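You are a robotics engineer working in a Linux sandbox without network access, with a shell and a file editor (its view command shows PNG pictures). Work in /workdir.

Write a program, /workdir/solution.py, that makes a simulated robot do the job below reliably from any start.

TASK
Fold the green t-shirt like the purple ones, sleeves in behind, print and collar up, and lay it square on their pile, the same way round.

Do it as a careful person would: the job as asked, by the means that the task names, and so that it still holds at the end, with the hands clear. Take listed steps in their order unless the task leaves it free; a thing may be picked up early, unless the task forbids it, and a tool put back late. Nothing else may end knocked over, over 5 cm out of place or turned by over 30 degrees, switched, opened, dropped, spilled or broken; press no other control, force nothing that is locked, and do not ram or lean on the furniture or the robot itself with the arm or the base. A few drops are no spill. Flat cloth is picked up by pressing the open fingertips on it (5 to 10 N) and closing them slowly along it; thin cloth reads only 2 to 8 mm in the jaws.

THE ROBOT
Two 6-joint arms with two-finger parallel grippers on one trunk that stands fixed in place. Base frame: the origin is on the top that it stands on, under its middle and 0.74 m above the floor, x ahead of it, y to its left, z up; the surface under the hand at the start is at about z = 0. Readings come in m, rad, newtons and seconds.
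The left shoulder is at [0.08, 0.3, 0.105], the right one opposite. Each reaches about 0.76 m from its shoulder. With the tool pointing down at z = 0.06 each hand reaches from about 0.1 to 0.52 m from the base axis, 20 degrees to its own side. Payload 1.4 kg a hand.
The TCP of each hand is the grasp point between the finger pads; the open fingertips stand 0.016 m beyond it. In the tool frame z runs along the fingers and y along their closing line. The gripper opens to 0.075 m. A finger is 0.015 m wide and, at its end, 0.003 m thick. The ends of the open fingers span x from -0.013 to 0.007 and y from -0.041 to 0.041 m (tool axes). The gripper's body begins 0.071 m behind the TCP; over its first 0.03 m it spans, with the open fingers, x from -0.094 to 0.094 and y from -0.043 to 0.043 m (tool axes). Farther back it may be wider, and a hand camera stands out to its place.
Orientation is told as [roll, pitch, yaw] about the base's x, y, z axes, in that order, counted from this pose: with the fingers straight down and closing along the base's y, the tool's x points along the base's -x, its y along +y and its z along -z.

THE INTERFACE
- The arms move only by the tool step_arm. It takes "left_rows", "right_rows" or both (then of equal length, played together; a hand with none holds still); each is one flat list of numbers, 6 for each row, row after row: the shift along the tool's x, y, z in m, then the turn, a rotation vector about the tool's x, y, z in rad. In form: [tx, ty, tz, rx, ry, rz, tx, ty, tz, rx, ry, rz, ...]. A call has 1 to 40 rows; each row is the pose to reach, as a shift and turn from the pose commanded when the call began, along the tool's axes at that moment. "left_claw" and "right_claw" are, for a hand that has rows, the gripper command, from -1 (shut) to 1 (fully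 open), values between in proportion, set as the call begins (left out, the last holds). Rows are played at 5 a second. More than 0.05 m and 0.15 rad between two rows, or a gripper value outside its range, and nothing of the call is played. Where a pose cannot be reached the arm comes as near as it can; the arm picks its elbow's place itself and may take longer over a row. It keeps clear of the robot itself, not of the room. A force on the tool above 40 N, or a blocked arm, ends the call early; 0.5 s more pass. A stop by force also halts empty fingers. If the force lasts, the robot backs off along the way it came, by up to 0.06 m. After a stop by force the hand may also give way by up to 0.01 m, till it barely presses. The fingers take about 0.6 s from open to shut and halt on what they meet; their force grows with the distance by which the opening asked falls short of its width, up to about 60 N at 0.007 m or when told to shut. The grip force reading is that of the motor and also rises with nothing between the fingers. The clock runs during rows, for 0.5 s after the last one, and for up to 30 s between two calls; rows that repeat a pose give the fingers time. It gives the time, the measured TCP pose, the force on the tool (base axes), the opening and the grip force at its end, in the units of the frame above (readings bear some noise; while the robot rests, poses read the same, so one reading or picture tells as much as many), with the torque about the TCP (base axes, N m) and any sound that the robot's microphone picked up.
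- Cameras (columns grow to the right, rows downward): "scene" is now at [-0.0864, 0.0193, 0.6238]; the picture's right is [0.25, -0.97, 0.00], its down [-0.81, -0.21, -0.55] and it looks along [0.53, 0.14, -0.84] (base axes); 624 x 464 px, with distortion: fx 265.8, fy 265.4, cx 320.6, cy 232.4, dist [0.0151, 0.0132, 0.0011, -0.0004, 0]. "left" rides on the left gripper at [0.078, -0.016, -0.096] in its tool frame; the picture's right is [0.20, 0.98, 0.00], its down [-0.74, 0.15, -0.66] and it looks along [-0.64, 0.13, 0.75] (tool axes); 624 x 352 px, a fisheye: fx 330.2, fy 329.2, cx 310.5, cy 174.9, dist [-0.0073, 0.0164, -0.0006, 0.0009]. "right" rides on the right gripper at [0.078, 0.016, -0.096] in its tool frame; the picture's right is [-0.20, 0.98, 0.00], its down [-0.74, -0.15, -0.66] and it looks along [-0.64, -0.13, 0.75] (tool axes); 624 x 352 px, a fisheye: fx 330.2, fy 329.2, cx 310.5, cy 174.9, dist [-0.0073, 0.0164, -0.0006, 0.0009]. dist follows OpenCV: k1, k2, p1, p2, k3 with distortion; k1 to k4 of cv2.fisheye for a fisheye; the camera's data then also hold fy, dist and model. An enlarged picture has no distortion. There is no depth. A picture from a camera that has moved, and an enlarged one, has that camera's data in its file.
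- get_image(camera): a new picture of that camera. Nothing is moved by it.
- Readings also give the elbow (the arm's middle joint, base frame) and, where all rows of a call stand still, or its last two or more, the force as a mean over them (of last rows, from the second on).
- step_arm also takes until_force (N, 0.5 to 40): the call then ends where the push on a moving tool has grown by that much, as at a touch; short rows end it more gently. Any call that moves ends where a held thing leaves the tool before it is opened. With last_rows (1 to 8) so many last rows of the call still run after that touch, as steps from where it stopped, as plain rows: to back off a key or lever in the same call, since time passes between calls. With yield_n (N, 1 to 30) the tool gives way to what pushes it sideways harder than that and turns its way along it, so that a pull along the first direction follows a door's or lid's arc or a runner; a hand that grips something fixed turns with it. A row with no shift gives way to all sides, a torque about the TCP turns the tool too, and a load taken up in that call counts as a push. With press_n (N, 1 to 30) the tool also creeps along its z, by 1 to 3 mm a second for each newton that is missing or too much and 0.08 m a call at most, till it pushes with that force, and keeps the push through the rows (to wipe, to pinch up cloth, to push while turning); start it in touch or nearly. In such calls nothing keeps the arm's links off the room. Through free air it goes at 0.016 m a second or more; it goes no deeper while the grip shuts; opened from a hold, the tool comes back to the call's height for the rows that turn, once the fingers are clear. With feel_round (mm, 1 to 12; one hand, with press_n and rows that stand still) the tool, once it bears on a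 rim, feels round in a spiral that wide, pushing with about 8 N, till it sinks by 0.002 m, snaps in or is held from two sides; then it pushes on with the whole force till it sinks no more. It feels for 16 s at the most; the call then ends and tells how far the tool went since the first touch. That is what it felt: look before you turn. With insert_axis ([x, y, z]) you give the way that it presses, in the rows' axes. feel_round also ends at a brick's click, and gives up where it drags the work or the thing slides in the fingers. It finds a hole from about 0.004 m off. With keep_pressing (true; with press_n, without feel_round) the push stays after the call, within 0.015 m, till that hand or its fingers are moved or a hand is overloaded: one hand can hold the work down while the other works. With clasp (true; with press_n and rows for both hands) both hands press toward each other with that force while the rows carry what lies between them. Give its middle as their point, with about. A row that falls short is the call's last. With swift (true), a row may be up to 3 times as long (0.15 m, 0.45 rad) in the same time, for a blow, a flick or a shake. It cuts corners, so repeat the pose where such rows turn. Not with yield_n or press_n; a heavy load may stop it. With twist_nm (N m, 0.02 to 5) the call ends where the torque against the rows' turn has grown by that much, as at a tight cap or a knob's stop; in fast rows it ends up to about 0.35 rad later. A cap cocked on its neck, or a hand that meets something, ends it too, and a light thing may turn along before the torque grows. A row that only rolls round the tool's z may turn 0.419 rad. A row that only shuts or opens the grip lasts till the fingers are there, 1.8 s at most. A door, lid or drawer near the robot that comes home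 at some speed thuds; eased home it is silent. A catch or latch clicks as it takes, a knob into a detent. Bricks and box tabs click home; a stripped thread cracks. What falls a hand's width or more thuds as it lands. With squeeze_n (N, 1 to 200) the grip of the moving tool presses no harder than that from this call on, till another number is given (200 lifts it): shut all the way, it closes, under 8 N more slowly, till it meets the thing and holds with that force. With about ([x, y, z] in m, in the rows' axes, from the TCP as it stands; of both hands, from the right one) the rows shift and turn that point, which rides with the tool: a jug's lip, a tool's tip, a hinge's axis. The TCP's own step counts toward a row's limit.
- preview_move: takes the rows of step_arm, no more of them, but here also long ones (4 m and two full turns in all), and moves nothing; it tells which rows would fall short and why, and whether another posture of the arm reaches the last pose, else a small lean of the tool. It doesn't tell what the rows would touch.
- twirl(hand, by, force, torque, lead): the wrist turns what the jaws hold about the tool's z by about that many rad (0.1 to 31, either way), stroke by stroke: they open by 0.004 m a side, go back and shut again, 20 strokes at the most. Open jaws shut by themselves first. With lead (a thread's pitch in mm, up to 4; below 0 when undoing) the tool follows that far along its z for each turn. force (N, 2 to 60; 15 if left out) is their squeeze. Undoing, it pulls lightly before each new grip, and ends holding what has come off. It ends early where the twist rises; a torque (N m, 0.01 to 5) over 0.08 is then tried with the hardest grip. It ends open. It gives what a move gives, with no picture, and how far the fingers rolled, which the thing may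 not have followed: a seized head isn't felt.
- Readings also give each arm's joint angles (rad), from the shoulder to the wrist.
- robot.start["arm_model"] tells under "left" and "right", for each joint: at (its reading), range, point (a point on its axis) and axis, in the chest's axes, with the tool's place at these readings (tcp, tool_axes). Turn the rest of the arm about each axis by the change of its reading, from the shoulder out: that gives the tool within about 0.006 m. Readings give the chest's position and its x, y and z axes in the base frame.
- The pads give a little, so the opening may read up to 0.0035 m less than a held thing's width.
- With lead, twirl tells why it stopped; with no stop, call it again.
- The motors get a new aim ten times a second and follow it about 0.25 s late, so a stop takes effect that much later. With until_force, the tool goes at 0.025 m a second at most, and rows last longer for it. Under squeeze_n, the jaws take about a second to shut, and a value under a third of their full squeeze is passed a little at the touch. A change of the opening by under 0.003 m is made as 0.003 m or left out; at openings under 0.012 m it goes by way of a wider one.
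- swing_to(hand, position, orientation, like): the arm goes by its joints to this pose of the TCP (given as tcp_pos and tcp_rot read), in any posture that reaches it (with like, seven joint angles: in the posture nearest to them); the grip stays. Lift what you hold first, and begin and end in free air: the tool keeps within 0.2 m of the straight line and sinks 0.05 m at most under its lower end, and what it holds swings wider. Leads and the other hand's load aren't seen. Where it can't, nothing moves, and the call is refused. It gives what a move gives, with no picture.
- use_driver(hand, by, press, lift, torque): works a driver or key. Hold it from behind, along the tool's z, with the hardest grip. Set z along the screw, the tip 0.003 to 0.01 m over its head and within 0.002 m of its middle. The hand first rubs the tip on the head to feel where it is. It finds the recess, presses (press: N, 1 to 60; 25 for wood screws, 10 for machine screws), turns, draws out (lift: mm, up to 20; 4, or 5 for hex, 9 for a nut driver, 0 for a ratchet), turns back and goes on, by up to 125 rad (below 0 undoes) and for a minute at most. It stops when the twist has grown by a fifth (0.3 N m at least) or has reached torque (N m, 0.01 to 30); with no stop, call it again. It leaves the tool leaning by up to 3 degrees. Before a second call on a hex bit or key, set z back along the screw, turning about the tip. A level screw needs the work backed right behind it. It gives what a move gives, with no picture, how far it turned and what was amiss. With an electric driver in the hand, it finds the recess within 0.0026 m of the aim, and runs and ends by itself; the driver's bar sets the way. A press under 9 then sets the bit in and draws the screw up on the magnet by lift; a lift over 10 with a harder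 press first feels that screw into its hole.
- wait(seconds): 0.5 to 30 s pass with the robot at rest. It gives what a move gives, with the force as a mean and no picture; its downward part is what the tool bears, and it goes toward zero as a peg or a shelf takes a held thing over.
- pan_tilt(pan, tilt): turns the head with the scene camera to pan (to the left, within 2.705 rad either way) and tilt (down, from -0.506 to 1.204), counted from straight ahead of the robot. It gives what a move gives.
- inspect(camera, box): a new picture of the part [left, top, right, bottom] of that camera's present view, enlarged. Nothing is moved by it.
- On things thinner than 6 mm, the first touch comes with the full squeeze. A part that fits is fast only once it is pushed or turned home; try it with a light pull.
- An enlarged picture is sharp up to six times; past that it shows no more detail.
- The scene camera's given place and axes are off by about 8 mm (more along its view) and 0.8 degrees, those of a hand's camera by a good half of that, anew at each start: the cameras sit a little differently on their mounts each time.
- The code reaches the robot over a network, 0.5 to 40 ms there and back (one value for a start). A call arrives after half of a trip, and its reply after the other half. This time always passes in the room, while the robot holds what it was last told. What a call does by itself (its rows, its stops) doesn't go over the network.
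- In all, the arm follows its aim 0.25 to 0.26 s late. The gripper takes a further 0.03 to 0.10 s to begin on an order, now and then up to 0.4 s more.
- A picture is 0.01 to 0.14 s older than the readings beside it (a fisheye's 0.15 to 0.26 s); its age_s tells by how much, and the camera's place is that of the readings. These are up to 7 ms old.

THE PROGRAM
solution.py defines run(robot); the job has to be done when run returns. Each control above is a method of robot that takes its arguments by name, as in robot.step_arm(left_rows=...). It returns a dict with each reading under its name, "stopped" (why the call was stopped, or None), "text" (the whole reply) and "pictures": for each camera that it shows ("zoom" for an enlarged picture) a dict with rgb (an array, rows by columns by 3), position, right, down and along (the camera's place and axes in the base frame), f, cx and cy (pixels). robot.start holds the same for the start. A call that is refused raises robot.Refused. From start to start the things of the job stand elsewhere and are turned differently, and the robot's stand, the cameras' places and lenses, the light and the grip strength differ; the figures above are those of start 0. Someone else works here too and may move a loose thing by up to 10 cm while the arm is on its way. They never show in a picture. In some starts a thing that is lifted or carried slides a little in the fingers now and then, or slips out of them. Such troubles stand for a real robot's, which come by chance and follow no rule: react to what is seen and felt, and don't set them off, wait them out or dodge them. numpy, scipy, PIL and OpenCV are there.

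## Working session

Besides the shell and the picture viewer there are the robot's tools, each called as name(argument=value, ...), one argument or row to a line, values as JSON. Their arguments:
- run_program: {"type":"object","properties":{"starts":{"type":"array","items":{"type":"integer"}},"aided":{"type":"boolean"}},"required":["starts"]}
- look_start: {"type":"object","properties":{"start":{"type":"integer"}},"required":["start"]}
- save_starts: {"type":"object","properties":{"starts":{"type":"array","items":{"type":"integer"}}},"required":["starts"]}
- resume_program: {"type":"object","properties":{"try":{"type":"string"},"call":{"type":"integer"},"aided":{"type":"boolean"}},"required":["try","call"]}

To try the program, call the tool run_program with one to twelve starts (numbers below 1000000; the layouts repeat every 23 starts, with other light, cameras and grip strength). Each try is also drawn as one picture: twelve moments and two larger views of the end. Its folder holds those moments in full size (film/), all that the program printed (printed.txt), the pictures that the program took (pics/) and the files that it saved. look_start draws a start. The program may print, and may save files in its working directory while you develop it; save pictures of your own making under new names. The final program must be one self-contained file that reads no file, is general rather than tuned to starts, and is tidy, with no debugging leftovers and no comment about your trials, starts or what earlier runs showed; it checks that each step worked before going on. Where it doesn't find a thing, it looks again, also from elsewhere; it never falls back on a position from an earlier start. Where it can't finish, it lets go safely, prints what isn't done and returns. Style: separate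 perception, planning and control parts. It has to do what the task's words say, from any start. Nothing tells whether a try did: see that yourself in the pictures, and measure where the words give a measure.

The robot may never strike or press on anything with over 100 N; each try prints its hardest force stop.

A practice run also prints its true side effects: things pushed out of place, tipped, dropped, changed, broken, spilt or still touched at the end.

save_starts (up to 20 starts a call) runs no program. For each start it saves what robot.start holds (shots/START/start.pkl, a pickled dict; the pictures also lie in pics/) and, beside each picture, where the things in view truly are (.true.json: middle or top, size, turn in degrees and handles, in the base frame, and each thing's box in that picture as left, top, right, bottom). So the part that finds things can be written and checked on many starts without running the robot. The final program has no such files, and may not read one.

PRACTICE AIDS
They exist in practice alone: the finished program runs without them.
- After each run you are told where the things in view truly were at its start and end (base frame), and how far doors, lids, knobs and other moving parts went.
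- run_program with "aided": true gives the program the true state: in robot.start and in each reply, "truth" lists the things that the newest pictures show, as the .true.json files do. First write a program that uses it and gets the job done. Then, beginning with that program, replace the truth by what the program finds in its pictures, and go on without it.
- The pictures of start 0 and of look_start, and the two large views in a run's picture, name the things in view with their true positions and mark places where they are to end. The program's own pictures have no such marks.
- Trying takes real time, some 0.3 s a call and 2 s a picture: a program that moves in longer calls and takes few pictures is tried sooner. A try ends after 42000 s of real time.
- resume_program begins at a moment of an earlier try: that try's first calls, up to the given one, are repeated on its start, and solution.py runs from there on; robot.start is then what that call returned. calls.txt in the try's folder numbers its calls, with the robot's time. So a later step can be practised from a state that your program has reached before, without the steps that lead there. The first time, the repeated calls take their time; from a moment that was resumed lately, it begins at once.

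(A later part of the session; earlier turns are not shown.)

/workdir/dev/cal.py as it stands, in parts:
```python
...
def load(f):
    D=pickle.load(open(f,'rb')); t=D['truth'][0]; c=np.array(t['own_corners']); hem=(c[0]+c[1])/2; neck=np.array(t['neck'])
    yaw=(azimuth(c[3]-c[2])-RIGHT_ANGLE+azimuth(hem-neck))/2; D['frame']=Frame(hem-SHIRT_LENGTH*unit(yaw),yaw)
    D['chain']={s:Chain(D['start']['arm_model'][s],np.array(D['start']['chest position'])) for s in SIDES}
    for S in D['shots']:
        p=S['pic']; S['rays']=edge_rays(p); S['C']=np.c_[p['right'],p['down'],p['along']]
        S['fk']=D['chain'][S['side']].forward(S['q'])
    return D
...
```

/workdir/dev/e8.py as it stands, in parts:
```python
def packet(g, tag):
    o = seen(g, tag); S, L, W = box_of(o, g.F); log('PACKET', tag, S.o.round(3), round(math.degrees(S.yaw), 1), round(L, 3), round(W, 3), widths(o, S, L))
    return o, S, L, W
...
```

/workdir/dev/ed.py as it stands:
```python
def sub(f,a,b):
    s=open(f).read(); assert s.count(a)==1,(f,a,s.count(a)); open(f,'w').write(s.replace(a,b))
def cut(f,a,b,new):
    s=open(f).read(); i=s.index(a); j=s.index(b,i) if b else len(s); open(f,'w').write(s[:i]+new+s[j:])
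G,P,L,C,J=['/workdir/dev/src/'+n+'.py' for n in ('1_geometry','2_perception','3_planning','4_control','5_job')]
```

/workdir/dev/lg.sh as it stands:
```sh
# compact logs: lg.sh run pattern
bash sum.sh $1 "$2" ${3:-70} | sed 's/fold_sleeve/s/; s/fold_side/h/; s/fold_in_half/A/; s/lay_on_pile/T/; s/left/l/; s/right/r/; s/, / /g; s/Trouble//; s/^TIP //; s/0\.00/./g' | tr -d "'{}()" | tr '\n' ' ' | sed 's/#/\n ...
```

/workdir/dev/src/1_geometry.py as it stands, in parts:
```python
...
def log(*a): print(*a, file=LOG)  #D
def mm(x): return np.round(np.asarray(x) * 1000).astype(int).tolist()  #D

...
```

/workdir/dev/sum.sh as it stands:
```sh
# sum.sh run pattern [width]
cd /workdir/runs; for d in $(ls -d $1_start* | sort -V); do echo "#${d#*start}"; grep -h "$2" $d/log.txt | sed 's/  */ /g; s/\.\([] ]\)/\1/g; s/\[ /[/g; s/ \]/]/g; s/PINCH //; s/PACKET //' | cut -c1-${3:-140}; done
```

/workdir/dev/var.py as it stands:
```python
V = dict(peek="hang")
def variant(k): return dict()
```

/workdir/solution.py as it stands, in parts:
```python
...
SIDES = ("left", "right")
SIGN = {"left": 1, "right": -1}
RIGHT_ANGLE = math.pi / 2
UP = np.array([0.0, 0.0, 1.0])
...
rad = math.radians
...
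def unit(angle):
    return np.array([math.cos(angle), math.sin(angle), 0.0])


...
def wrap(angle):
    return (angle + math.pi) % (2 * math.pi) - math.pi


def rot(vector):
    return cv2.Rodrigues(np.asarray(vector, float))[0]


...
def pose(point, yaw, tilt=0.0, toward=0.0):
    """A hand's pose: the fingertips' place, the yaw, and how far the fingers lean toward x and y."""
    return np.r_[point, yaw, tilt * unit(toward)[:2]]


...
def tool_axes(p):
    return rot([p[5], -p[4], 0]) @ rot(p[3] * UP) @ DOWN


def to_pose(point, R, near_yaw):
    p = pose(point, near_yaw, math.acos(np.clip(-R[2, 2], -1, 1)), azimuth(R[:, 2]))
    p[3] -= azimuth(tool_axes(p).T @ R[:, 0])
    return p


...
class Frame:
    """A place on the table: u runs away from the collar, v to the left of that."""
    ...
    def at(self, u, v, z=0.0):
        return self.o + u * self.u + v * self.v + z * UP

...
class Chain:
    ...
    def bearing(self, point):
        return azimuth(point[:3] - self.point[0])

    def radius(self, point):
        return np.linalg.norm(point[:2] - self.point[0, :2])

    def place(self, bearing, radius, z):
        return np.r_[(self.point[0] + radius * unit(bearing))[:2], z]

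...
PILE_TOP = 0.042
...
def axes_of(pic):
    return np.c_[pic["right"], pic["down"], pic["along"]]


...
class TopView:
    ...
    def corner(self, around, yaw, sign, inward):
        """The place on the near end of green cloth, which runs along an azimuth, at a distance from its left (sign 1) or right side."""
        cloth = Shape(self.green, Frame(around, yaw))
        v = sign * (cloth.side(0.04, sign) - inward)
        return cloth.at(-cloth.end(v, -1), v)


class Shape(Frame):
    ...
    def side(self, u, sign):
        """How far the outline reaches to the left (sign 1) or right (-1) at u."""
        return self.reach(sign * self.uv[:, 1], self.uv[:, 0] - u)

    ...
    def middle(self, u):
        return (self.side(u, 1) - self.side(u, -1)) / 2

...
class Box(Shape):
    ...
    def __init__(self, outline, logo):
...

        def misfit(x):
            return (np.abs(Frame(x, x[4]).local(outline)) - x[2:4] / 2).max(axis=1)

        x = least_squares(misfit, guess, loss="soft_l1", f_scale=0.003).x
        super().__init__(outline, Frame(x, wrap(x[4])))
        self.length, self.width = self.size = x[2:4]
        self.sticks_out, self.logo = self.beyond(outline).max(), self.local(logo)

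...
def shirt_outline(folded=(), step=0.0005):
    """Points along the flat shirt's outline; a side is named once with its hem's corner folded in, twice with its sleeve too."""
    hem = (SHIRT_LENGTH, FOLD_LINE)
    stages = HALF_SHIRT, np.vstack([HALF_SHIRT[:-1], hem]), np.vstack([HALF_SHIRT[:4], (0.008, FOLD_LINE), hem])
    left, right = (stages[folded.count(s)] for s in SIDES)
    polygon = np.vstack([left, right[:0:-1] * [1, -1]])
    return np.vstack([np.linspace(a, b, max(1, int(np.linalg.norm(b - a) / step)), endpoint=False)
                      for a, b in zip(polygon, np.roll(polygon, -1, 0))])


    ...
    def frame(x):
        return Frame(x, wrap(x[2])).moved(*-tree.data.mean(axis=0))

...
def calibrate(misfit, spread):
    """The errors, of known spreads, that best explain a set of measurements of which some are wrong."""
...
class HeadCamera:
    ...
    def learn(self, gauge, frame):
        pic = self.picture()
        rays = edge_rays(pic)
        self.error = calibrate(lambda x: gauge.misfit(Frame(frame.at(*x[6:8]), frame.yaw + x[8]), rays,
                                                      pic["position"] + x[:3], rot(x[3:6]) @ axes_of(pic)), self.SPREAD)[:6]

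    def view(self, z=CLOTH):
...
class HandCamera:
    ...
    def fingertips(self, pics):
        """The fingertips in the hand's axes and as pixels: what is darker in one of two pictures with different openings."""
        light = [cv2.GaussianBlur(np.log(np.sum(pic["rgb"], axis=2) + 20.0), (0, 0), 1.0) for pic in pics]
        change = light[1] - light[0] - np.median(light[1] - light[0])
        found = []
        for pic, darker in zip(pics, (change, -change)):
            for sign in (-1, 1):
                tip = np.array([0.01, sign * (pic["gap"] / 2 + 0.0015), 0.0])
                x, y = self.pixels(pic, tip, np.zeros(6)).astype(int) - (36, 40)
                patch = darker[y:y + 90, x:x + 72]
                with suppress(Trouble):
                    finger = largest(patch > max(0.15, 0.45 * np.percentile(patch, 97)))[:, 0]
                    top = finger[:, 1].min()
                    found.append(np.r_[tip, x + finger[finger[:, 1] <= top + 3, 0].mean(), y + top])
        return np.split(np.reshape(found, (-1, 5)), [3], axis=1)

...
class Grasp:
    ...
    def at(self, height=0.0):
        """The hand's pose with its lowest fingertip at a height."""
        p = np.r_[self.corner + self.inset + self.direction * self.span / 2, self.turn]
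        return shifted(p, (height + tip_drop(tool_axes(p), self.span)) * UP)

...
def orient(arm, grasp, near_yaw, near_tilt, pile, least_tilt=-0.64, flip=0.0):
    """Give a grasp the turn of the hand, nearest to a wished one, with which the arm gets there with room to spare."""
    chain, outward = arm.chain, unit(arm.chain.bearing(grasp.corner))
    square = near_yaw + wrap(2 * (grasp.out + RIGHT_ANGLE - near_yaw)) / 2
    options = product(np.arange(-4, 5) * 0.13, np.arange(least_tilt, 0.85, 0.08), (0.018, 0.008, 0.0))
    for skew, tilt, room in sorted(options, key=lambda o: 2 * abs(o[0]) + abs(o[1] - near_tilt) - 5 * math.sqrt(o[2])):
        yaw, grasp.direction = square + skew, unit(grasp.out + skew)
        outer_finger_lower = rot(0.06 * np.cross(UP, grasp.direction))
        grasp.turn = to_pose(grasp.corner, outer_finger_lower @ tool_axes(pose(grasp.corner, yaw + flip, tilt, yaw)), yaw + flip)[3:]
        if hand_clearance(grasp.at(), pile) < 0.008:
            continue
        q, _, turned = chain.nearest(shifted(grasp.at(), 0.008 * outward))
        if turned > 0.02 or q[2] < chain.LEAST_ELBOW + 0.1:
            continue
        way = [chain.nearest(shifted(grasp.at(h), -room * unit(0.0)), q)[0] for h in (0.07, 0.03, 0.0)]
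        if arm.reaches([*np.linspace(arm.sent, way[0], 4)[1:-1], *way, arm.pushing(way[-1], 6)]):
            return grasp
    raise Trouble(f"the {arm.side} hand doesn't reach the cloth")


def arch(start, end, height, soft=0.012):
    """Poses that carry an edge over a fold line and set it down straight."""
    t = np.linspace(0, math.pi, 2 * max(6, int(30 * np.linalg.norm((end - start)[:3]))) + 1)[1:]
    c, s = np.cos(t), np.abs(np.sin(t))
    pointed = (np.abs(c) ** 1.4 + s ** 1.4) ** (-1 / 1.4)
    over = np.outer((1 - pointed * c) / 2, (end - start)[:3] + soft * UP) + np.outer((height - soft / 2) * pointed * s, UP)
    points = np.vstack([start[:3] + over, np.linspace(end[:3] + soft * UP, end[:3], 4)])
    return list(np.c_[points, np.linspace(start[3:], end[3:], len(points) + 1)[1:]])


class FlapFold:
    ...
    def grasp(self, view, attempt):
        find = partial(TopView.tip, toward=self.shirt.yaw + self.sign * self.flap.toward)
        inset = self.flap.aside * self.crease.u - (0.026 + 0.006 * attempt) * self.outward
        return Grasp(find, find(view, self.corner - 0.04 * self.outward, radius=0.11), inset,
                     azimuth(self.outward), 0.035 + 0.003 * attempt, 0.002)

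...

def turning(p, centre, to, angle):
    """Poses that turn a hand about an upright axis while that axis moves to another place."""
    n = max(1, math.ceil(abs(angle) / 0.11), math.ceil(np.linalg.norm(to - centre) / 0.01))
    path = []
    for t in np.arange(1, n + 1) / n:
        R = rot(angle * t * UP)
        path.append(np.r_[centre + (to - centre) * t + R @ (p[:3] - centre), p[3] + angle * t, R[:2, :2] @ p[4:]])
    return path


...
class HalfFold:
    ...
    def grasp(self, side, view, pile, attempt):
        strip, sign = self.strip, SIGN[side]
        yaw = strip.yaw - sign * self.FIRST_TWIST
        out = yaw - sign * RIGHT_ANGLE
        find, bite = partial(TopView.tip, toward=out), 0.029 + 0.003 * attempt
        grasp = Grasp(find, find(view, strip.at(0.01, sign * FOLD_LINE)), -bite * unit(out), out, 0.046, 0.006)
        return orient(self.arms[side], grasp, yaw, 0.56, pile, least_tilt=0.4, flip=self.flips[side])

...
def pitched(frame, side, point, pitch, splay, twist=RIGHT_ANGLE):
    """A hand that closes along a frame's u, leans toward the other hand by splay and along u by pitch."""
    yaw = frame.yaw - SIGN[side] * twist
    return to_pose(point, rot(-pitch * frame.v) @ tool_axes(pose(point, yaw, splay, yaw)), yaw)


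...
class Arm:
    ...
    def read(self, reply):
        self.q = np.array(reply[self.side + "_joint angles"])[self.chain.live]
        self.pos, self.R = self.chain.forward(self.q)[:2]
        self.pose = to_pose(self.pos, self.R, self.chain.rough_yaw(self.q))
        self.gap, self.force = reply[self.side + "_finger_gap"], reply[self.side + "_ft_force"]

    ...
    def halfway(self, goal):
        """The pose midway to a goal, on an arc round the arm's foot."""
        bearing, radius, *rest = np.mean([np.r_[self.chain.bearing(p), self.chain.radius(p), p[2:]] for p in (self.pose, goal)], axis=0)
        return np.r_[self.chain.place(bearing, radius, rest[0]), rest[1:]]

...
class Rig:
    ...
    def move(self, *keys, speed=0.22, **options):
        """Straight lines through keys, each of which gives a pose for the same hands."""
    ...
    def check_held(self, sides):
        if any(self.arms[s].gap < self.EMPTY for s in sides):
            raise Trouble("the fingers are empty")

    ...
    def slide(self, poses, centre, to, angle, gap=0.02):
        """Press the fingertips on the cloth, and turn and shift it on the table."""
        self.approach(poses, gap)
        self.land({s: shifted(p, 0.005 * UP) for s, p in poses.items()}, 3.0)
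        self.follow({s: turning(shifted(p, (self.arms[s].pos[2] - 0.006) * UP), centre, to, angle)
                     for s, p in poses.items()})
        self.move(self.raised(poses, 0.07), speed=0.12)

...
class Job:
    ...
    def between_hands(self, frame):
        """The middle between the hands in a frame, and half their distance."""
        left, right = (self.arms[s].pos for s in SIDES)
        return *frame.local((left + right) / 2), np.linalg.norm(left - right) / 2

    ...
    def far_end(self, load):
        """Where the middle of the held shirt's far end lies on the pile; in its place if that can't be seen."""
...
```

```bash
cd /workdir; cat dev/src/5_*.py; ls . dev; cat dev/build.sh
```

```text
# --------------------------------------------------------------------------------------------------------- job

class Job:
    """The job's steps. Each looks first, does what is still to do, and raises Trouble if that didn't work."""

    def __init__(self, robot):
        self.robot, self.rig = robot, Rig(robot)
        self.arms = self.rig.arms
        self.hands = {s: HandCamera(robot, arm) for s, arm in self.arms.items()}
        self.head = self.shirt = self.pile = None
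        self.folded = []

    def steps(self):
        return [("find the shirts", self.survey),
                *((f"fold the {s} {flap.name} in", partial(self.fold_flap, flap, s))
                  for flap in FLAPS for s in SIDES[::-1]),
                ("smooth the sides", self.smooth_sides),
                ("bring it within reach of both hands", self.bring_in_reach),
                ("fold the shirt in half", self.fold_in_half),
                ("turn it like the pile", self.turn_round),
                ("lay it on the pile", self.lay_on_pile),
                ("pat it smooth", self.pat_smooth),
                ("square it on the pile", self.check_result)]

    def survey(self, attempt):
        """Find the shirts, and calibrate the cameras and the arms on the flat one."""
        self.clear_view(pan=(0.1, -0.35, 0.55, 0.1)[attempt])
        gauge, fingers = ShirtGauge(), {s: [] for s in SIDES}
        self.head.learn(gauge, self.see_shirt())
        shirt = self.see_shirt()
        for gap in (0.02, 0.06):
            self.rig.play({s: [arm.sent] * 4 for s, arm in self.arms.items()}, gap=gap)
            for s, camera in self.hands.items():
                fingers[s].append(camera.picture())
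        for s, camera in self.hands.items():
            pics = []
            for p in viewpoints(shirt, camera.arm.chain):
                self.rig.travel({s: p}, gap=Rig.WIDEST)
                self.rig.rest()
                pics.append(camera.picture())
            self.rig.park([s])
            camera.learn(gauge, shirt, fingers[s], pics)
        self.rig.rest()
        log("ERRS", {s: (self.arms[s].chain.error.round(5).tolist(), c.error.round(5).tolist()) for s, c in self.hands.items()})  #D
        self.see_shirt()
        if max(np.linalg.norm(self.shirt.at(u, 0) - shirt.at(u, 0)) for u in (0, SHIRT_LENGTH)) > 0.004:
            raise Trouble("the green shirt was moved while the hands looked at it")
        self.see_pile()

    def clear_view(self, pan):
        """Park the arms where they don't hide the shirt, and turn the head to it."""
        for s in SIDES:
            self.rig.stow(s)
        self.head = HeadCamera(self.robot, pan)
        middle = self.green_outline().mean(axis=0)
        for s, sign in SIGN.items():
            if sign * middle[1] > 0.15:
                self.rig.parks[s] = ASIDE[s]
                self.rig.stow(s)
                self.head = HeadCamera(self.robot, 0.7 * azimuth(middle))

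    def nearest_arm(self, point):
        return min(self.arms.values(), key=lambda arm: arm.chain.radius(point))

    def see_shirt(self):
        self.shirt, share = fit_shirt(self.green_outline(), self.folded)
        log("SHIRT", mm(self.shirt.o), "%.1f" % math.degrees(self.shirt.yaw), share)  #D
        if share < 0.6:
            raise Trouble("the green shirt doesn't lie flat and in full view")
        return self.shirt

    def green_outline(self):
        view = self.head.view()
        return view.outline(view.masks["green"])

    def see_pile(self):
        self.pile = self.head.box("purple", 0.008, 0.03)

    def see_packet(self, base=0.0):
        return self.head.box("green", base + 0.004, base + 0.016)

    def see_strip(self):
        view = self.head.view(0.005)
        self.shirt = fit_strip(view.outline(view.masks["green"]), self.shirt.yaw)
        log("STRIP", where(), widths(self.shirt))  #D
        return view, self.shirt

    def pinch(self, grasps, force, stages=1, replan=None):
        """Pinch corners, guided by the hands' cameras."""
        landing = dict(grasps)
        seen = {s: g.corner for s, g in grasps.items()}  #D
        self.rig.approach({s: g.at() for s, g in grasps.items()}, max(g.span for g in grasps.values()))
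        for tolerance in (0.005, 0.007, 0.012):
            self.rig.land({s: g.at() for s, g in landing.items()}, force)
            for s, g in landing.items():
                if not self.hands[s].too_low():
                    g.corner = g.find(self.hands[s].view(g.thickness), g.corner)
                else: log("LOW", s)  #D
                log("TIP", where(), s, mm((g.corner - seen[s])[:2]), mm(Frame(g.at(), azimuth(g.direction)).local(self.arms[s].pos)), "z", mm(self.arms[s].pos[2] - tip_drop(self.arms[s].R, self.arms[s].gap)))  #D
            landing = {s: g for s, g in landing.items() if g.miss(self.arms[s].pos) > tolerance}
            if not landing:
                return self.rig.shut(grasps, force, stages)
            self.rig.move({s: np.r_[self.arms[s].pos + (0.016 + 2 * g.thickness) * UP, g.turn]
                           for s, g in landing.items()})
            if replan and any(g.miss(self.arms[s].pos) > 0.01 for s, g in landing.items()):
                replan()
        raise Trouble("the fingers don't get to the corner")

    def between_hands(self, frame):
        """The middle between the hands in a frame, and half their distance."""
        left, right = (self.arms[s].pos for s in SIDES)
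        return *frame.local((left + right) / 2), np.linalg.norm(left - right) / 2

    def fold_flap(self, flap, side, attempt):
        view = self.head.view()
        self.shirt = fit_shirt(view.outline(view.masks["green"]), self.folded)[0]
        log("SHIRT", mm(self.shirt.o), "%.1f" % math.degrees(self.shirt.yaw))  #D
        fold = FlapFold(self.shirt, flap, side)
        arm, grasp = self.nearest_arm(fold.corner), fold.grasp(view, attempt)
        plan = partial(orient, arm, grasp, fold.crease.yaw, flap.tilt, self.pile)
        self.pinch({arm.side: plan()}, 7.0, replan=plan)
        on_other_sleeve = len(self.folded) == 3
        path = fold.path(arm.pose, grasp.corner, 2 * CLOTH * on_other_sleeve)
        self.rig.follow({arm.side: list(off_the_foot(arm.chain, path))})
        self.rig.release({arm.side: -0.028 * fold.outward})
        self.rig.park([arm.side])
        if not fold.done(self.green_outline()):
            raise Trouble(f"the {flap.name} still lies outside")
        self.see_pile()
        self.folded.append(side)

    def smooth_sides(self, attempt):
        """Stroke cloth that still stands up along a side over toward the middle."""
        for side, sign in SIGN.items():
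            for height in (0.024, 0.016):
                strip = self.see_strip()[1]
                u, bulge = max(strip.uv[strip.uv[:, 0] > SHIRT_LENGTH / 2] * [1, sign], key=lambda point: point[1])
                log("BULGE", side, mm([u, bulge]))  #D
                if bulge < FOLD_LINE + 0.016:
                    break
                hand = self.nearest_arm(strip.at(u, sign * bulge)).side
                yaw = strip.yaw - SIGN[hand] * RIGHT_ANGLE
                self.rig.stroke(hand, *(pose(strip.at(u - 0.03, sign * v, height), yaw, 0.15, strip.yaw)
                                        for v in (bulge + 0.035, 0.04)))
                self.rig.park([hand])

    def bring_in_reach(self, attempt):
        """Slide a shirt that lies too far to one side for both hands alongside the pile, by one half at a time."""
        strip = self.see_strip()[1]
        if abs(strip.o[1]) < 0.15:
            return
        arm = self.nearest_arm(strip.o)
        place, sign = alongside(self.pile, strip, arm.chain), SIGN[arm.side]
        for _ in range(9):
            halves = [(strip.part(u), place.at(u, 0)) for u in (0.11, 0.37)]
            log("NEAR", mm(strip.o), mm(place.o), [(mm(place.local(h.o)), round(math.degrees(h.yaw - place.yaw))) for h, _ in halves])  #D
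            misses = [math.dist(half.o, goal) + 0.15 * abs(half.yaw - place.yaw) for half, goal in halves]
            if max(misses) < 0.02:
                return
            half, goal = halves[np.argmax(misses)]
            to = half.o + (goal - half.o) * min(1.1, 0.08 / max(misses))
            collar_half, hem_half = (to if h is half else h.o for h, _ in halves)
            self.rig.slide({arm.side: pose(half.at(0, -sign * 0.055), half.yaw + sign * RIGHT_ANGLE)},
                           half.o, to, azimuth(hem_half - collar_half) - half.yaw, gap=Rig.WIDEST)
            self.rig.park([arm.side])
            strip = self.see_strip()[1]
        if math.dist(strip.o, place.o) > 0.04:
            raise NotDone("the shirt doesn't follow the fingers")

    def fold_in_half(self, attempt):
        view, strip = self.see_strip()
        if strip.end(0, 1) < SHIRT_LENGTH - 0.05:
            raise NotDone("the shirt no longer lies stretched out")
        fold = HalfFold(strip, self.arms)
        self.rig.travel(fold.ready(), speed=0.2)
        self.pinch({s: fold.grasp(s, view, self.pile, attempt) for s in SIDES}, 6.0, stages=2)
        held, v, half = self.between_hands(strip)
        log("SPAN", mm([held, v, half]))  #D
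        self.rig.move(*fold.peel(v, half), speed=0.12)
        self.rig.check_held(SIDES)
        self.rig.move(*fold.lay(find_hem(self.head.view(), strip), held, v, half), speed=0.15)
        self.rig.release(fold.sweeps())
        self.rig.park()
        if self.see_packet().length > SHIRT_LENGTH / 2 + 0.05:
            raise NotDone("the collar didn't come to lie on the hem")

    def turn_round(self, attempt):
        place = turning_place(self.pile)
        for _ in range(5):
            packet = self.see_packet()
            angle = wrap(-packet.yaw - RIGHT_ANGLE) + RIGHT_ANGLE
            if abs(angle) < rad(10) and np.linalg.norm(packet.o - place) < 0.04:
                return
            angle = angle / math.ceil(abs(angle) / rad(110)) * 1.02
            diagonal = wrap(4 * (packet.yaw + angle / 2 - rad(45))) / 4 + RIGHT_ANGLE - angle / 2
            self.rig.slide({s: pose(packet.o + sign * 0.1 * unit(diagonal), diagonal - RIGHT_ANGLE, -sign * 0.15, diagonal)
                            for s, sign in SIGN.items()}, packet.o, place, angle)
            self.rig.park()
        raise NotDone("the folded shirt doesn't follow the fingers")

    def lay_on_pile(self, attempt):
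        packet = self.see_packet()
        if attempt and np.linalg.norm(packet.o - self.pile.o) < 0.1:
            return
        if np.abs(packet.size - self.pile.size).max() > 0.05:
            raise NotDone("the shirt has come unfolded")
        if attempt:
            self.turn_round(attempt)
            packet = self.see_packet()
        self.see_pile()
        self.take_packet(packet, attempt)
        load = Load(self.arms["right"].chain, packet, *self.between_hands(packet))
        log("SPAN", mm(self.between_hands(packet)))  #D
        self.hoist(packet, load)
        self.drape(load)

    def take_packet(self, packet, attempt):
        """Pinch shoulder and hem together at both corners of the packet's open end."""
        top_short = np.clip(packet.logo[0] - PRINT_TO_NECK + packet.length / 2 - 0.014, 0.0, 0.012)
        bite, view = 0.044 + max(top_short, 0.006 * attempt), self.head.view(0.006)
        cloth = Shape(view.green, packet)
        for s in SIDES[::-1]:
            sign = SIGN[s]
            side, hem = (cloth.side(u - packet.length / 2, sign) for u in (0.04, 0.006))
            v = min(side - 0.022, np.clip(hem - 0.018 - 0.008 * attempt, 0.068, 0.078))
            log("HEMV", s, mm(hem), mm(side))  #D
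            find = partial(TopView.corner, yaw=packet.yaw, sign=sign, inward=side - v)
            corner = find(view, packet.at(-packet.length / 2, sign * v))
            grasp = Grasp(find, corner, bite * packet.u, packet.yaw + math.pi, bite + 0.012, 0.005)
            grasp.turn = pitched(packet, s, corner, Load.PITCH, 0.15)[3:]
            self.pinch({s: grasp}, 7.0, stages=3)
            if s == "right":
                self.rig.move({s: pitched(packet, s, self.arms[s].pos + 0.012 * UP, Load.PITCH, 0.6)})

    def hoist(self, packet, load):
        """Lift the open end a little, see that all is well, and then lift it till the packet hangs."""
        upright, leaning = ((load.PITCH, 0.25), (load.PITCH, 0.5)), ((0.6, 0.25), (0.6, 0.55))
        key = partial(load.hands, packet.moved(load.u, 0))
        self.rig.move(key(0.01, 0.06, *upright), speed=0.12)
        green, view = self.head.view().green, self.head.view(0.03)
        log("LIFTED", mm(np.percentile(packet.local(green)[:, 0], 0.3) + packet.length / 2))  #D
        hem_missed = np.percentile(packet.local(green)[:, 0], 0.3) < 0.028 - packet.length / 2
        pile_moved = np.sum(self.pile.beyond(view.xy[view.masks["purple"]]) > 0.03) * view.cell ** 2 > 0.001
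        log("PILEOUT", mm(np.percentile(self.pile.beyond(view.xy[view.masks["purple"]]), 98)))  #D
        if hem_missed or pile_moved:
            self.rig.move(key(-0.01, 0.022, *upright), speed=0.1)
            self.rig.release({s: -0.035 * packet.u for s in SIDES})
            raise Trouble("the hem stayed on the table" if hem_missed else "the pile was moved")
        self.rig.move(key(0.07, 0.15, *upright), key(0.17, PILE_TOP + load.length + 0.04, *leaning), speed=0.15)
        self.rig.rest(1.0)
        peek(self, "hang")  #D
        self.rig.check_held(SIDES)

    def drape(self, load):
        """Set the hanging fold down at the pile's far edge, and draw the held end to the near edge."""
        low, twist = PILE_TOP + 0.022, rad(70)
        steep, sloping, flat = ((1.2, 0.3), (1.2, 0.85)), ((1.0, 0.2, twist), (1.1, 0.85)), ((0.5, 0.12, twist), (0.85, 0.85))
        for tries_left in (2, 1, 0):
            pile, high, far, near = self.pile, PILE_TOP + load.length, 0.105, 0.11 - load.length
            key = partial(load.hands, pile)
            midway = key((far + near) / 2, (high + low) / 2 + 0.02, *sloping)
            self.rig.move(key(0.02, high + 0.04, *steep), key(far, high + 0.025, *steep), speed=0.15)
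            self.rig.move(key(far, high - 0.025, *steep), speed=0.1)
            self.rig.move(midway, key(near + 0.008, low + 0.03, *flat), key(near, low, *flat), speed=0.12)
            self.rig.check_held(SIDES)
            end, stray = self.far_end(load)
            if abs(stray) < 0.006 or not tries_left:
                break
            self.rig.move(midway, key(far - 0.02, high, *steep), speed=0.12)
            load.slant += np.clip(stray / (load.length - 0.02), -0.1, 0.1)
        back = max(end - 0.12, 0.6 * (0.11 - end))
        if back > 0.004:
            self.rig.move(key(near - min(back, 0.02), low, *flat), speed=0.05)
        left, right = (np.r_[self.arms[s].pos[:2], low] for s in SIDES)

        def swept(share, height):
            return {"left": pitched(pile, "left", left - 0.04 * share * pile.u + height * UP, 0.5 - 0.3 * share, 0.12, twist),
                    "right": pitched(pile, "right", right - share * (0.035 * pile.u + 0.02 * pile.v) + height * UP,
                                     0.85 - 0.3 * share, 0.85)}

        self.rig.move(swept(0.1, 0.0), gap=0.024, squeeze_n=200)
        self.rig.move(swept(1.0, 0.0), swept(1.2, 0.03), swept(1.0, 0.08), speed=0.12)
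        self.rig.move({"right": pose([0.35, pile.o[1] - 0.4, 0.16], 1.0, 0.5, 0.7)})

    def far_end(self, load):
        """Where the middle of the held shirt's far end lies on the pile; in its place if that can't be seen."""
        with suppress(Trouble):
            laid = Shape(self.head.footprint("green", PILE_TOP + 0.004, PILE_TOP + 0.02)[0], self.pile)
            log("DRAPED", "slant", mm(load.slant), "ends", mm([laid.end(v, 1) for v in (0.06, 0, -0.06)]), "mid", mm([laid.middle(u) for u in (0.02, 0.05, 0.08)]), "hands", mm(self.between_hands(self.pile)[1] - load.v))  #D
            end = np.mean([laid.end(v, 1) for v in (0.06, 0.0, -0.06)])
            unhidden = [u for u in end - np.array([0.04, 0.06, 0.08]) if laid.side(u, 1) + laid.side(u, -1) > 0.17]
            log("UNHID", [mm(laid.side(u, 1) + laid.side(u, -1)) for u in end - np.array([0.04, 0.06, 0.08])])  #D
            return end, np.mean([laid.middle(u) for u in unhidden] or 0.0)
        return self.pile.length / 2, 0.0

    def pat_smooth(self, attempt):
        self.rig.parks["left"] = OFF_THE_PILE
        self.rig.park()
        self.rig.pat("left", pats(self.see_packet(PILE_TOP), PILE_TOP + 0.005))
        self.rig.park(["left"])

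    def check_result(self, attempt):
        packet = self.see_packet(PILE_TOP)
        overhead(self)  #D
        off = np.abs(self.pile.local(packet.corners()) - self.pile.local(self.pile.corners())).max()
        log("RESULT", mm(self.pile.local(packet.o)), "%.1f" % math.degrees(packet.yaw - self.pile.yaw), mm(packet.size), "off", mm(off), "out", mm(packet.sticks_out))  #D
        if off > 0.025 or np.abs(packet.size - self.pile.size).max() > 0.025 or packet.sticks_out > 0.015:
            raise NotDone(f"its corners lie up to {off * 100:.1f} cm off the pile's, "
                          f"and cloth sticks out by {packet.sticks_out * 100:.1f} cm")


def perform(job, step, tries=4):
    """Do a step, again after trouble; gives None, or why it couldn't be done."""
    for attempt in range(tries):
        try:
            return step(attempt)
        except (Trouble, NotDone, job.robot.Refused, *NOTHING_TO_MEASURE) as failure:
            log("FAIL", attempt, repr(failure))  #D
            job.rig.withdraw()
            if isinstance(failure, NotDone) or attempt == tries - 1:
                return failure


def run(robot):
    job = Job(robot)
    steps = job.steps()
    for k, (_, step) in enumerate(steps):
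        failure = perform(job, step)
        if failure:
            print(f"Not done: {'; '.join(name for name, _ in steps[k:])} ({failure}).")
            return
    print("The green shirt lies folded on the pile.")
.:
__pycache__
dev
pics
runs
shots
solution.py
start0

dev:
build.sh
cal.py
cal2.py
cal3.py
cal4.py
cal5.py
callno.py
cchk.py
cdata.pkl
cdata.py
cfit.npy
cfit.py
cfit2.py
coll.py
ctl.py
dbg.py
dg.sh
dr.py
dry.py
e10.py
e11.py
e12.py
e13.py
e14.py
e8.py
e9.py
ed.py
exp2.py
expl.py
f1.py
f2.py
f3.py
f4.py
f5.py
f6.py
fake.py
fin.py
four.sh
hs.py
job.py
kin.py
kin0.py
last.sh
lg.sh
mm.py
mont.py
old
ov.py
paths.py
per.py
per0.py
pv.py
reach.py
reg.py
rep.sh
res.py
sim.py
sl.py
src
st.py
sum.sh
t1.py
t2.py
tv.py
two.sh
v10.sh
var.py
vs.py
wb.py
wm.py
wt.py
x1.py
x2.py
x3.py
x4.py
x5.py
zv.py
# build.sh [final]
cd /workdir/dev
if [ "$1" = final ]; then cat src/*.py | grep -v '  #D$' > ../solution.py; else cat var.py src/*.py dbg.py $1 > ../solution.py; fi
python3 -m py_compile ../solution.py; wc -l ../solution.py
```

```bash
cd /workdir/dev; cp -r src old/src068; cat > e15.py <<'EOF'
from ed import *
sub(P,'''        """The place on the near end of green cloth, which runs along an azimuth, at a distance from its left (sign 1) or right side."""
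''','''        """The place on the near end of the green cloth at a distance from its left (sign 1) or right side (-1)."""
''')
sub(P,'''    """Points along the flat shirt's outline; a side is named once with its hem's corner folded in, twice with its sleeve too."""
''','''    """Points along the flat shirt's outline; folded names a side once for its hem corner and again for its sleeve."""
''')
sub(P,'''        self.error = calibrate(lambda x: gauge.misfit(Frame(frame.at(*x[6:8]), frame.yaw + x[8]), rays,
                                                      pic["position"] + x[:3], rot(x[3:6]) @ axes_of(pic)), self.SPREAD)[:6]
''','''
        def misfit(x):
            shirt = Frame(frame.at(*x[6:8]), frame.yaw + x[8])
            return gauge.misfit(shirt, rays, pic["position"] + x[:3], rot(x[3:6]) @ axes_of(pic))

        self.error = calibrate(misfit, self.SPREAD)[:6]
''')
sub(P,'''        """The fingertips in the hand's axes and as pixels: what is darker in one of two pictures with different openings."""
''','''        """The fingertips in the hand's axes and as pixels, from two pictures with different openings."""
''')
sub(L,'''        outer_finger_lower = rot(0.06 * np.cross(UP, grasp.direction))
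        grasp.turn = to_pose(grasp.corner, outer_finger_lower @ tool_axes(pose(grasp.corner, yaw + flip, tilt, yaw)), yaw + flip)[3:]
''','''        outer_finger_lower = rot(0.06 * np.cross(UP, grasp.direction))
        axes = outer_finger_lower @ tool_axes(pose(grasp.corner, yaw + flip, tilt, yaw))
        grasp.turn = to_pose(grasp.corner, axes, yaw + flip)[3:]
''')
sub(L,'''    over = np.outer((1 - pointed * c) / 2, (end - start)[:3] + soft * UP) + np.outer((height - soft / 2) * pointed * s, UP)
    points = np.vstack([start[:3] + over, np.linspace(end[:3] + soft * UP, end[:3], 4)])
''','''    across = np.outer((1 - pointed * c) / 2, (end - start)[:3] + soft * UP)
    up = np.outer((height - soft / 2) * pointed * s, UP)
    points = np.vstack([start[:3] + across + up, np.linspace(end[:3] + soft * UP, end[:3], 4)])
''')
sub(C,'''        bearing, radius, *rest = np.mean([np.r_[self.chain.bearing(p), self.chain.radius(p), p[2:]] for p in (self.pose, goal)], axis=0)
''','''        ends = [np.r_[self.chain.bearing(p), self.chain.radius(p), p[2:]] for p in (self.pose, goal)]
        bearing, radius, *rest = np.mean(ends, axis=0)
''')
# turning grip -> planning
sub(J,'''            diagonal = wrap(4 * (packet.yaw + angle / 2 - rad(45))) / 4 + RIGHT_ANGLE - angle / 2
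            self.rig.slide({s: pose(packet.o + sign * 0.1 * unit(diagonal), diagonal - RIGHT_ANGLE, -sign * 0.15, diagonal)
                            for s, sign in SIGN.items()}, packet.o, place, angle)
''','''            self.rig.slide(on_diagonal(packet, angle), packet.o, place, angle)
''')
sub(L,'''def turning(p, centre, to, angle):''','''def on_diagonal(packet, angle):
    """Both hands on that diagonal of a packet which keeps them on their own sides while they turn it by an angle."""
    diagonal = wrap(4 * (packet.yaw + angle / 2 - rad(45))) / 4 + RIGHT_ANGLE - angle / 2
    return {s: pose(packet.o + sign * 0.1 * unit(diagonal), diagonal - RIGHT_ANGLE, -sign * 0.15, diagonal)
            for s, sign in SIGN.items()}


def turning(p, centre, to, angle):''')
# drape -> planning
s=open(L).read()
s=s.rstrip("\n")+'''


class Drape:
    """How a load's hanging fold is set down at the pile's far edge, and its held end is drawn to the near edge."""
    FAR, LOW, TWIST = 0.105, PILE_TOP + 0.022, rad(70)
    # the pitch, splay and twist of the left and of the right hand
    STEEP = (1.2, 0.3), (1.2, 0.85)
    SLOPING = (1.0, 0.2, TWIST), (1.1, 0.85)
    FLAT = (0.5, 0.12, TWIST), (0.85, 0.85)

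    def __init__(self, pile, load):
        self.pile, self.key = pile, partial(load.hands, pile)
        self.high, self.near = PILE_TOP + load.length, 0.11 - load.length

    def bring(self):
        return self.key(0.02, self.high + 0.04, *self.STEEP), self.key(self.FAR, self.high + 0.025, *self.STEEP)

    def touch(self):
        return self.key(self.FAR, self.high - 0.025, *self.STEEP)

    def midway(self):
        return self.key((self.FAR + self.near) / 2, (self.high + self.LOW) / 2 + 0.02, *self.SLOPING)

    def laid(self, back=0.0):
        return self.key(self.near - back, self.LOW, *self.FLAT)

    def lay(self):
        return self.midway(), self.key(self.near + 0.008, self.LOW + 0.03, *self.FLAT), self.laid()

    def undo(self):
        return self.midway(), self.key(self.FAR - 0.02, self.high, *self.STEEP)

    def leave(self, places):
        """Poses that draw the opened fingers out of the cloth, from the hands' places, and lift them."""
        pile, keys = self.pile, []
        for share, height in ((0.1, 0.0), (1.0, 0.0), (1.2, 0.03), (1.0, 0.08)):
            left, right = (np.r_[place[:2], self.LOW + height] for place in places)
            left, right = left - share * 0.04 * pile.u, right - share * (0.035 * pile.u + 0.02 * pile.v)
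            keys.append({s: pitched(pile, s, point, pitch - 0.3 * share, *rest)
                         for s, point, (pitch, *rest) in zip(SIDES, (left, right), self.FLAT)})
        return keys

    def right_hand_away(self):
        return {"right": pose([0.35, self.pile.o[1] - 0.4, 0.16], 1.0, 0.5, 0.7)}


'''
open(L,'w').write(s)
cut(J,'    def drape(self, load):','    def far_end(self, load):','''    def drape(self, load):
        """Lay the load on the pile, again if it strays to one side, and let go."""
        drape = Drape(self.pile, load)
        for tries_left in (2, 1, 0):
            self.rig.move(*drape.bring(), speed=0.15)
            self.rig.move(drape.touch(), speed=0.1)
            self.rig.move(*drape.lay(), speed=0.12)
            self.rig.check_held(SIDES)
            end, stray = self.far_end()
            log("SLANT", mm(load.slant))  #D
            if abs(stray) < 0.006 or not tries_left:
                break
            self.rig.move(*drape.undo(), speed=0.12)
            load.slant += np.clip(stray / (load.length - 0.02), -0.1, 0.1)
        back = max(end - 0.12, 0.6 * (0.11 - end))
        if back > 0.004:
            self.rig.move(drape.laid(min(back, 0.02)), speed=0.05)
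        opening, *leaving = drape.leave([self.arms[s].pos for s in SIDES])
        self.rig.move(opening, gap=0.024, squeeze_n=200)
        self.rig.move(*leaving, speed=0.12)
        self.rig.move(drape.right_hand_away())

''')
sub(J,'def far_end(self, load):','def far_end(self):')
sub(J,'''log("DRAPED", "slant", mm(load.slant), "ends", mm([laid.end(v, 1) for v in (0.06, 0, -0.06)]), "mid", mm([laid.middle(u) for u in (0.02, 0.05, 0.08)]), "hands", mm(self.between_hands(self.pile)[1] - load.v))  #D''',
'''log("DRAPED", "ends", mm([laid.end(v, 1) for v in (0.06, 0, -0.06)]), "mid", mm([laid.middle(u) for u in (0.02, 0.05, 0.08)]))  #D''')
EOF
python3 e15.py && bash build.sh final && awk 'length>120 {print FNR": "length}' ../solution.py; python3 -m pyflakes ../solution.py 2>&1 | head; grep -n -B3 "^# -----" ../solution.py | cut -c1-80; bash build.sh; cat var.py; cat dbg.py
```

```text
1355 ../solution.py
python3.13: No module named pyflakes
17-from scipy.spatial import cKDTree
18-from scipy.spatial.transform import Rotation
19-
20:# ---------------------------------------------------------------------------
--
168-        return q, np.linalg.norm(off), np.linalg.norm(turned)
169-
170-
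171:# --------------------------------------------------------------------------
--
554-        chain.error, self.error = arm_error(x), x[9:]
555-
556-
557:# --------------------------------------------------------------------------
--
838-        return {"right": pose([0.35, self.pile.o[1] - 0.4, 0.16], 1.0, 0.5, 
839-
840-
841:# --------------------------------------------------------------------------
--
1053-                action()
1054-
1055-
1056:# -------------------------------------------------------------------------
1430 ../solution.py
V = dict(peek="hang")
def variant(k): return dict()

import sys, traceback
NECKS = [(0.088,0.047),(0.106,0.025),(0.093,-0.005),(0.077,0.047),(0.081,-0.033),(0.101,0.018),(0.084,0.036),(0.081,0.028),(0.092,0.043),(0.094,0.024),(0.144,-0.384),(0.102,-0.05),(0.087,-0.013),(0.084,0.043),(0.075,-0.033),(0.094,0.059),(0.094,0.014),(0.093,-0.028),(0.087,0.073),(0.088,-0.01),(0.088,0.063),(0.078,-0.027),(0.099,0.03)]
TAG = [None]
def stack():
    f, out = sys._getframe(1), []
    while f: out.append(f.f_code.co_name); f = f.f_back
    return out[:out.index("perform")] if "perform" in out else out[:out.index("run")]
def where(): return TAG[0] or stack()[-1]
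def looked(reply):
    T = reply.get("truth", []); t = [t for t in T if "green" in t["name"]]
    t = t[0] if t else dict(own_corners=[], neck=0, top_z=0, lies_open=0, centre=0)
    log("LOOK", "pile" if "see_pile" in stack() else where(), "own", mm(t["own_corners"]), "neck", t["neck"], "top", t["top_z"], "open", t["lies_open"], "centre", t["centre"], "size", t.get("size"),
        "purple", [(mm(t["centre"][:2]), t["yaw"] - 90) for t in T if "purple" in t["name"]])
def peek(job, tag):
    if tag in V.get("peek", ""): TAG[0] = tag; job.head.picture(); TAG[0] = None
def widths(S):
    try: return [(mm(S.side(u, 1)), mm(S.side(u, -1))) for u in np.arange(0.04, 0.48, 0.07)]
    except Trouble: return None
def played(rig, r, aims):
    extra = [l for l in r['text'].split('\n') if not (l.startswith(('left_', 'right_', 'chest', 'head', 'clock')) or 'joints allow' in l)]
    names = [n for n in stack() if n not in ("play", "played", "follow", "move")] or ["-"]
    log(" ", names[-1], names[0], 't=%.1f' % r['clock'], r['stopped'] or '', *['| %s %s F %s gap %.4f' % (s[0], mm(rig.arms[s].pos), r[s + '_ft_force'], r[s + '_finger_gap']) for s in aims], *extra)
real_run = run
def run(robot):
    t = [t for t in robot.start.get("truth", []) if "green" in t["name"]]
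    k = int(np.argmin([np.linalg.norm(np.array(t[0]["neck"][:2]) - x) for x in NECKS])) if t else None
    if k is not None: V.update(variant(k))
    log("V", k, V)
    try: real_run(robot)
    except Exception as e: log(traceback.format_exc()); print("ERR", repr(e)[:120])

def overhead(job):
    import pickle
    job.rig.move({"left": np.r_[job.pile.at(0, 0, 0.26), -RIGHT_ANGLE, 0.62, 0.7]}, gap=0.004); job.rig.rest()
    pic = job.hands["left"].picture(); r = job.robot.get_image(camera="left")
    pickle.dump(dict(pic=pic, pile=(job.pile.o, job.pile.yaw), truth=r.get("truth")), open("over.pkl", "wb"))
    job.rig.move({"left": pose([0.22, 0.58, 0.18], 0.3, 0.25, 1.0)})
```

run_program(
  starts=[1030,1091],
  aided=true,
)

```text
start 1030: the program ran to its end; ended at 316 s after 240 calls; force stops 0; side effects: none; picture: runs/068_start1030/film.png
truly, at the start (base frame, m): green t-shirt middle [0.31, 0.05, 0.002], its own corners (two of the hem, then the upper outer ends) [[0.587, 0.204, 0.002], [0.549, -0.159, 0.003], [0.155, -0.21, 0.003], [0.212, 0.336, 0.003]], the middle of its top edge [0.087, 0.073, 0.002], 100% lying open; folded purple t-shirt middle [0.392, 0.434, 0.031], turned 90.0 degrees; folded purple t-shirt middle [0.387, 0.427, 0.01], turned 88.0 degrees
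truly, at the end (base frame, m): green t-shirt middle [0.407, 0.433, 0.053], its own corners (two of the hem, then the upper outer ends) [[0.291, 0.396, 0.052], [0.319, 0.476, 0.053], [0.409, 0.398, 0.059], [0.424, 0.415, 0.046]], the middle of its top edge [0.29, 0.438, 0.049], 29% lying open; folded purple t-shirt middle [0.391, 0.433, 0.031], turned 90.0 degrees; folded purple t-shirt middle [0.386, 0.427, 0.01], turned 87.0 degrees
The green shirt lies folded on the pile.

start 1091: the program ran to its end; ended at 450 s after 293 calls; force stops 0; side effects: none; picture: runs/068_start1091/film.png
truly, at the start (base frame, m): green t-shirt middle [0.361, -0.329, 0.002], its own corners (two of the hem, then the upper outer ends) [[0.568, -0.088, 0.002], [0.658, -0.442, 0.003], [0.306, -0.626, 0.003], [0.171, -0.094, 0.003]], the middle of its top edge [0.144, -0.384, 0.002], 100% lying open; folded purple t-shirt middle [0.367, 0.058, 0.031], turned 113.0 degrees; folded purple t-shirt middle [0.364, 0.05, 0.01], turned 110.0 degrees
truly, at the end (base frame, m): green t-shirt middle [0.374, 0.053, 0.053], its own corners (two of the hem, then the upper outer ends) [[0.296, -0.001, 0.054], [0.266, 0.06, 0.052], [0.37, 0.033, 0.05], [0.4, 0.035, 0.058]], the middle of its top edge [0.263, 0.026, 0.05], 28% lying open
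The green shirt lies folded on the pile.
```

```bash
cd /workdir/dev; bash lg.sh 068 "^RESULT\|^DRAPED\|^FAIL\|^UNHID\|^SLANT" 120; python3 fin.py 2 500 068
```

```text
#1030 DRAPED ends [120 124 131] mid [7 9 14] UNHID [215 217 220] SLANT 65 DRAPED ends [125 126 127] mid [3 4 7] UNHID [215 218 221] SLANT 130 DRAPED ends [128 126 124] mid [1 2 4] UNHID [216 218 220] SLANT 164 RESULT [10 2] -0.4 [234 218] off 13 out 5 
#1091 FAIL 0 a hand fell short of its place SLANT 65 RESULT [1 -5] -6.4 [233 216] off 24 out 11 
```

View /workdir/pics/m.png

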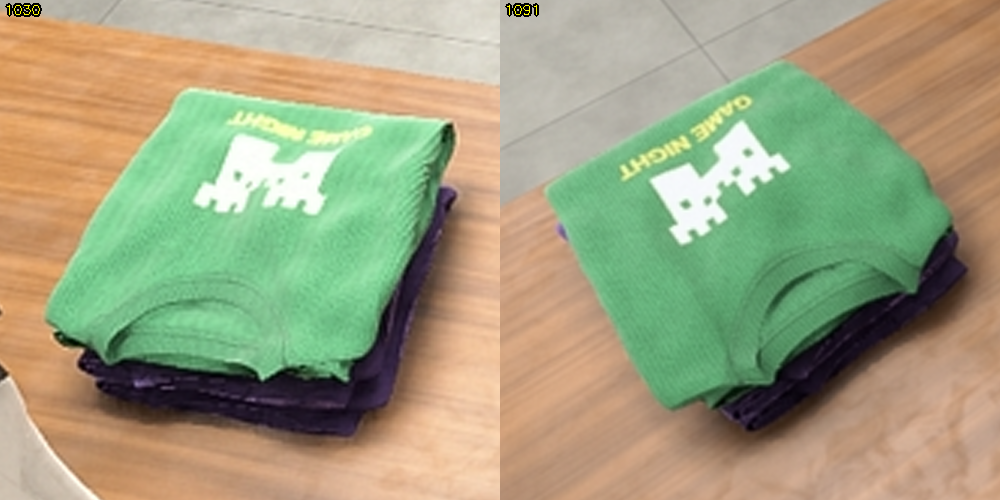

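```bash
cd /workdir/dev; python3 fin.py 3 400 '068/1091#-6,-5,-4,-3,-2,-1'; grep -n "LOOK\|BOX\|SPAN\|FAIL" ../runs/068_start1091/log.txt | tail -22 | cut -c1-200
```

```text
227:BOX green [501, -163] yaw -158.7 [221, 211] out 9 logo [34, 2]
235:FAIL 0 Trouble('a hand fell short of its place')
238:LOOK turn_round own [[354, -182, 11], [417, -149, 14], [381, -237, 12], [394, -263, 19]] neck [0.393, -0.137, 0.007] top 0.039 open 0.27 centre [0.401, -0.248, 0.014] size None purple []
239:BOX green [418, -244] yaw -78.3 [231, 214] out 9 logo [49, 5]
248:LOOK turn_round own [[348, -254, 11], [343, -182, 13], [411, -254, 12], [439, -253, 19]] neck [0.323, -0.205, 0.006] top 0.036 open 0.28 centre [0.429, -0.24, 0.013] size None purple []
249:BOX green [432, -242] yaw -13.8 [237, 209] out 8 logo [53, 3]
258:LOOK turn_round own [[340, -271, 11], [321, -206, 15], [404, -260, 12], [430, -253, 19]] neck [0.307, -0.231, 0.006] top 0.037 open 0.27 centre [0.418, -0.243, 0.013] size None purple []
259:BOX green [419, -249] yaw -2.3 [237, 207] out 7 logo [56, 0]
260:LOOK lay_on_pile own [[340, -271, 11], [321, -206, 15], [404, -260, 12], [430, -253, 19]] neck [0.307, -0.231, 0.006] top 0.037 open 0.27 centre [0.418, -0.243, 0.013] size None purple []
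261:BOX green [419, -249] yaw -2.3 [237, 207] out 7 logo [56, 0]
262:LOOK pile own [[340, -271, 11], [321, -206, 15], [404, -260, 12], [430, -253, 19]] neck [0.307, -0.231, 0.006] top 0.037 open 0.27 centre [0.418, -0.243, 0.013] size None purple []
263:BOX purple [377, 55] yaw 20.0 [236, 202] out 7 logo [53, -5]
264:LOOK lay_on_pile own [[340, -271, 11], [321, -206, 15], [404, -260, 12], [430, -253, 19]] neck [0.307, -0.231, 0.006] top 0.037 open 0.27 centre [0.418, -0.243, 0.013] size None purple []
290:SPAN [-79, -1, 76]
292:LOOK lay_on_pile own [[346, -271, 52], [344, -205, 54], [400, -260, 17], [427, -251, 20]] neck [0.337, -0.231, 0.076] top 0.099 open 0.23 centre [0.416, -0.241, 0.022] size None purple [([364, 50]
293:LOOK lay_on_pile own [[345, -272, 52], [344, -205, 54], [399, -260, 17], [427, -251, 20]] neck [0.337, -0.231, 0.077] top 0.099 open 0.23 centre [0.416, -0.241, 0.022] size None purple [([364, 50]
297:LOOK hang own [[495, -277, 265], [485, -214, 268], [499, -273, 187], [507, -270, 160]] neck [0.471, -0.239, 0.282] top 0.306 open 0.09 centre [0.509, -0.258, 0.179] size None purple [([367, 58], 2
301:LOOK lay_on_pile own [[294, -4, 63], [280, 67, 67], [369, 31, 53], [402, 34, 62]] neck [0.276, 0.033, 0.081] top 0.093 open 0.26 centre [0.374, 0.054, 0.057] size None purple [([367, 58], 23.0), (
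307:LOOK pat_smooth own [[294, 0, 59], [268, 60, 59], [369, 31, 53], [402, 34, 62]] neck [0.263, 0.028, 0.057] top 0.077 open 0.27 centre [0.373, 0.054, 0.056] size None purple []
308:BOX green [383, 53] yaw 13.9 [231, 213] out 11 logo [38, 6]
334:LOOK check_result own [[296, -1, 54], [266, 60, 52], [370, 33, 50], [400, 35, 58]] neck [0.263, 0.026, 0.05] top 0.071 open 0.28 centre [0.374, 0.053, 0.053] size None purple []
335:BOX green [380, 51] yaw 13.6 [233, 216] out 11 logo [41, 8]
```

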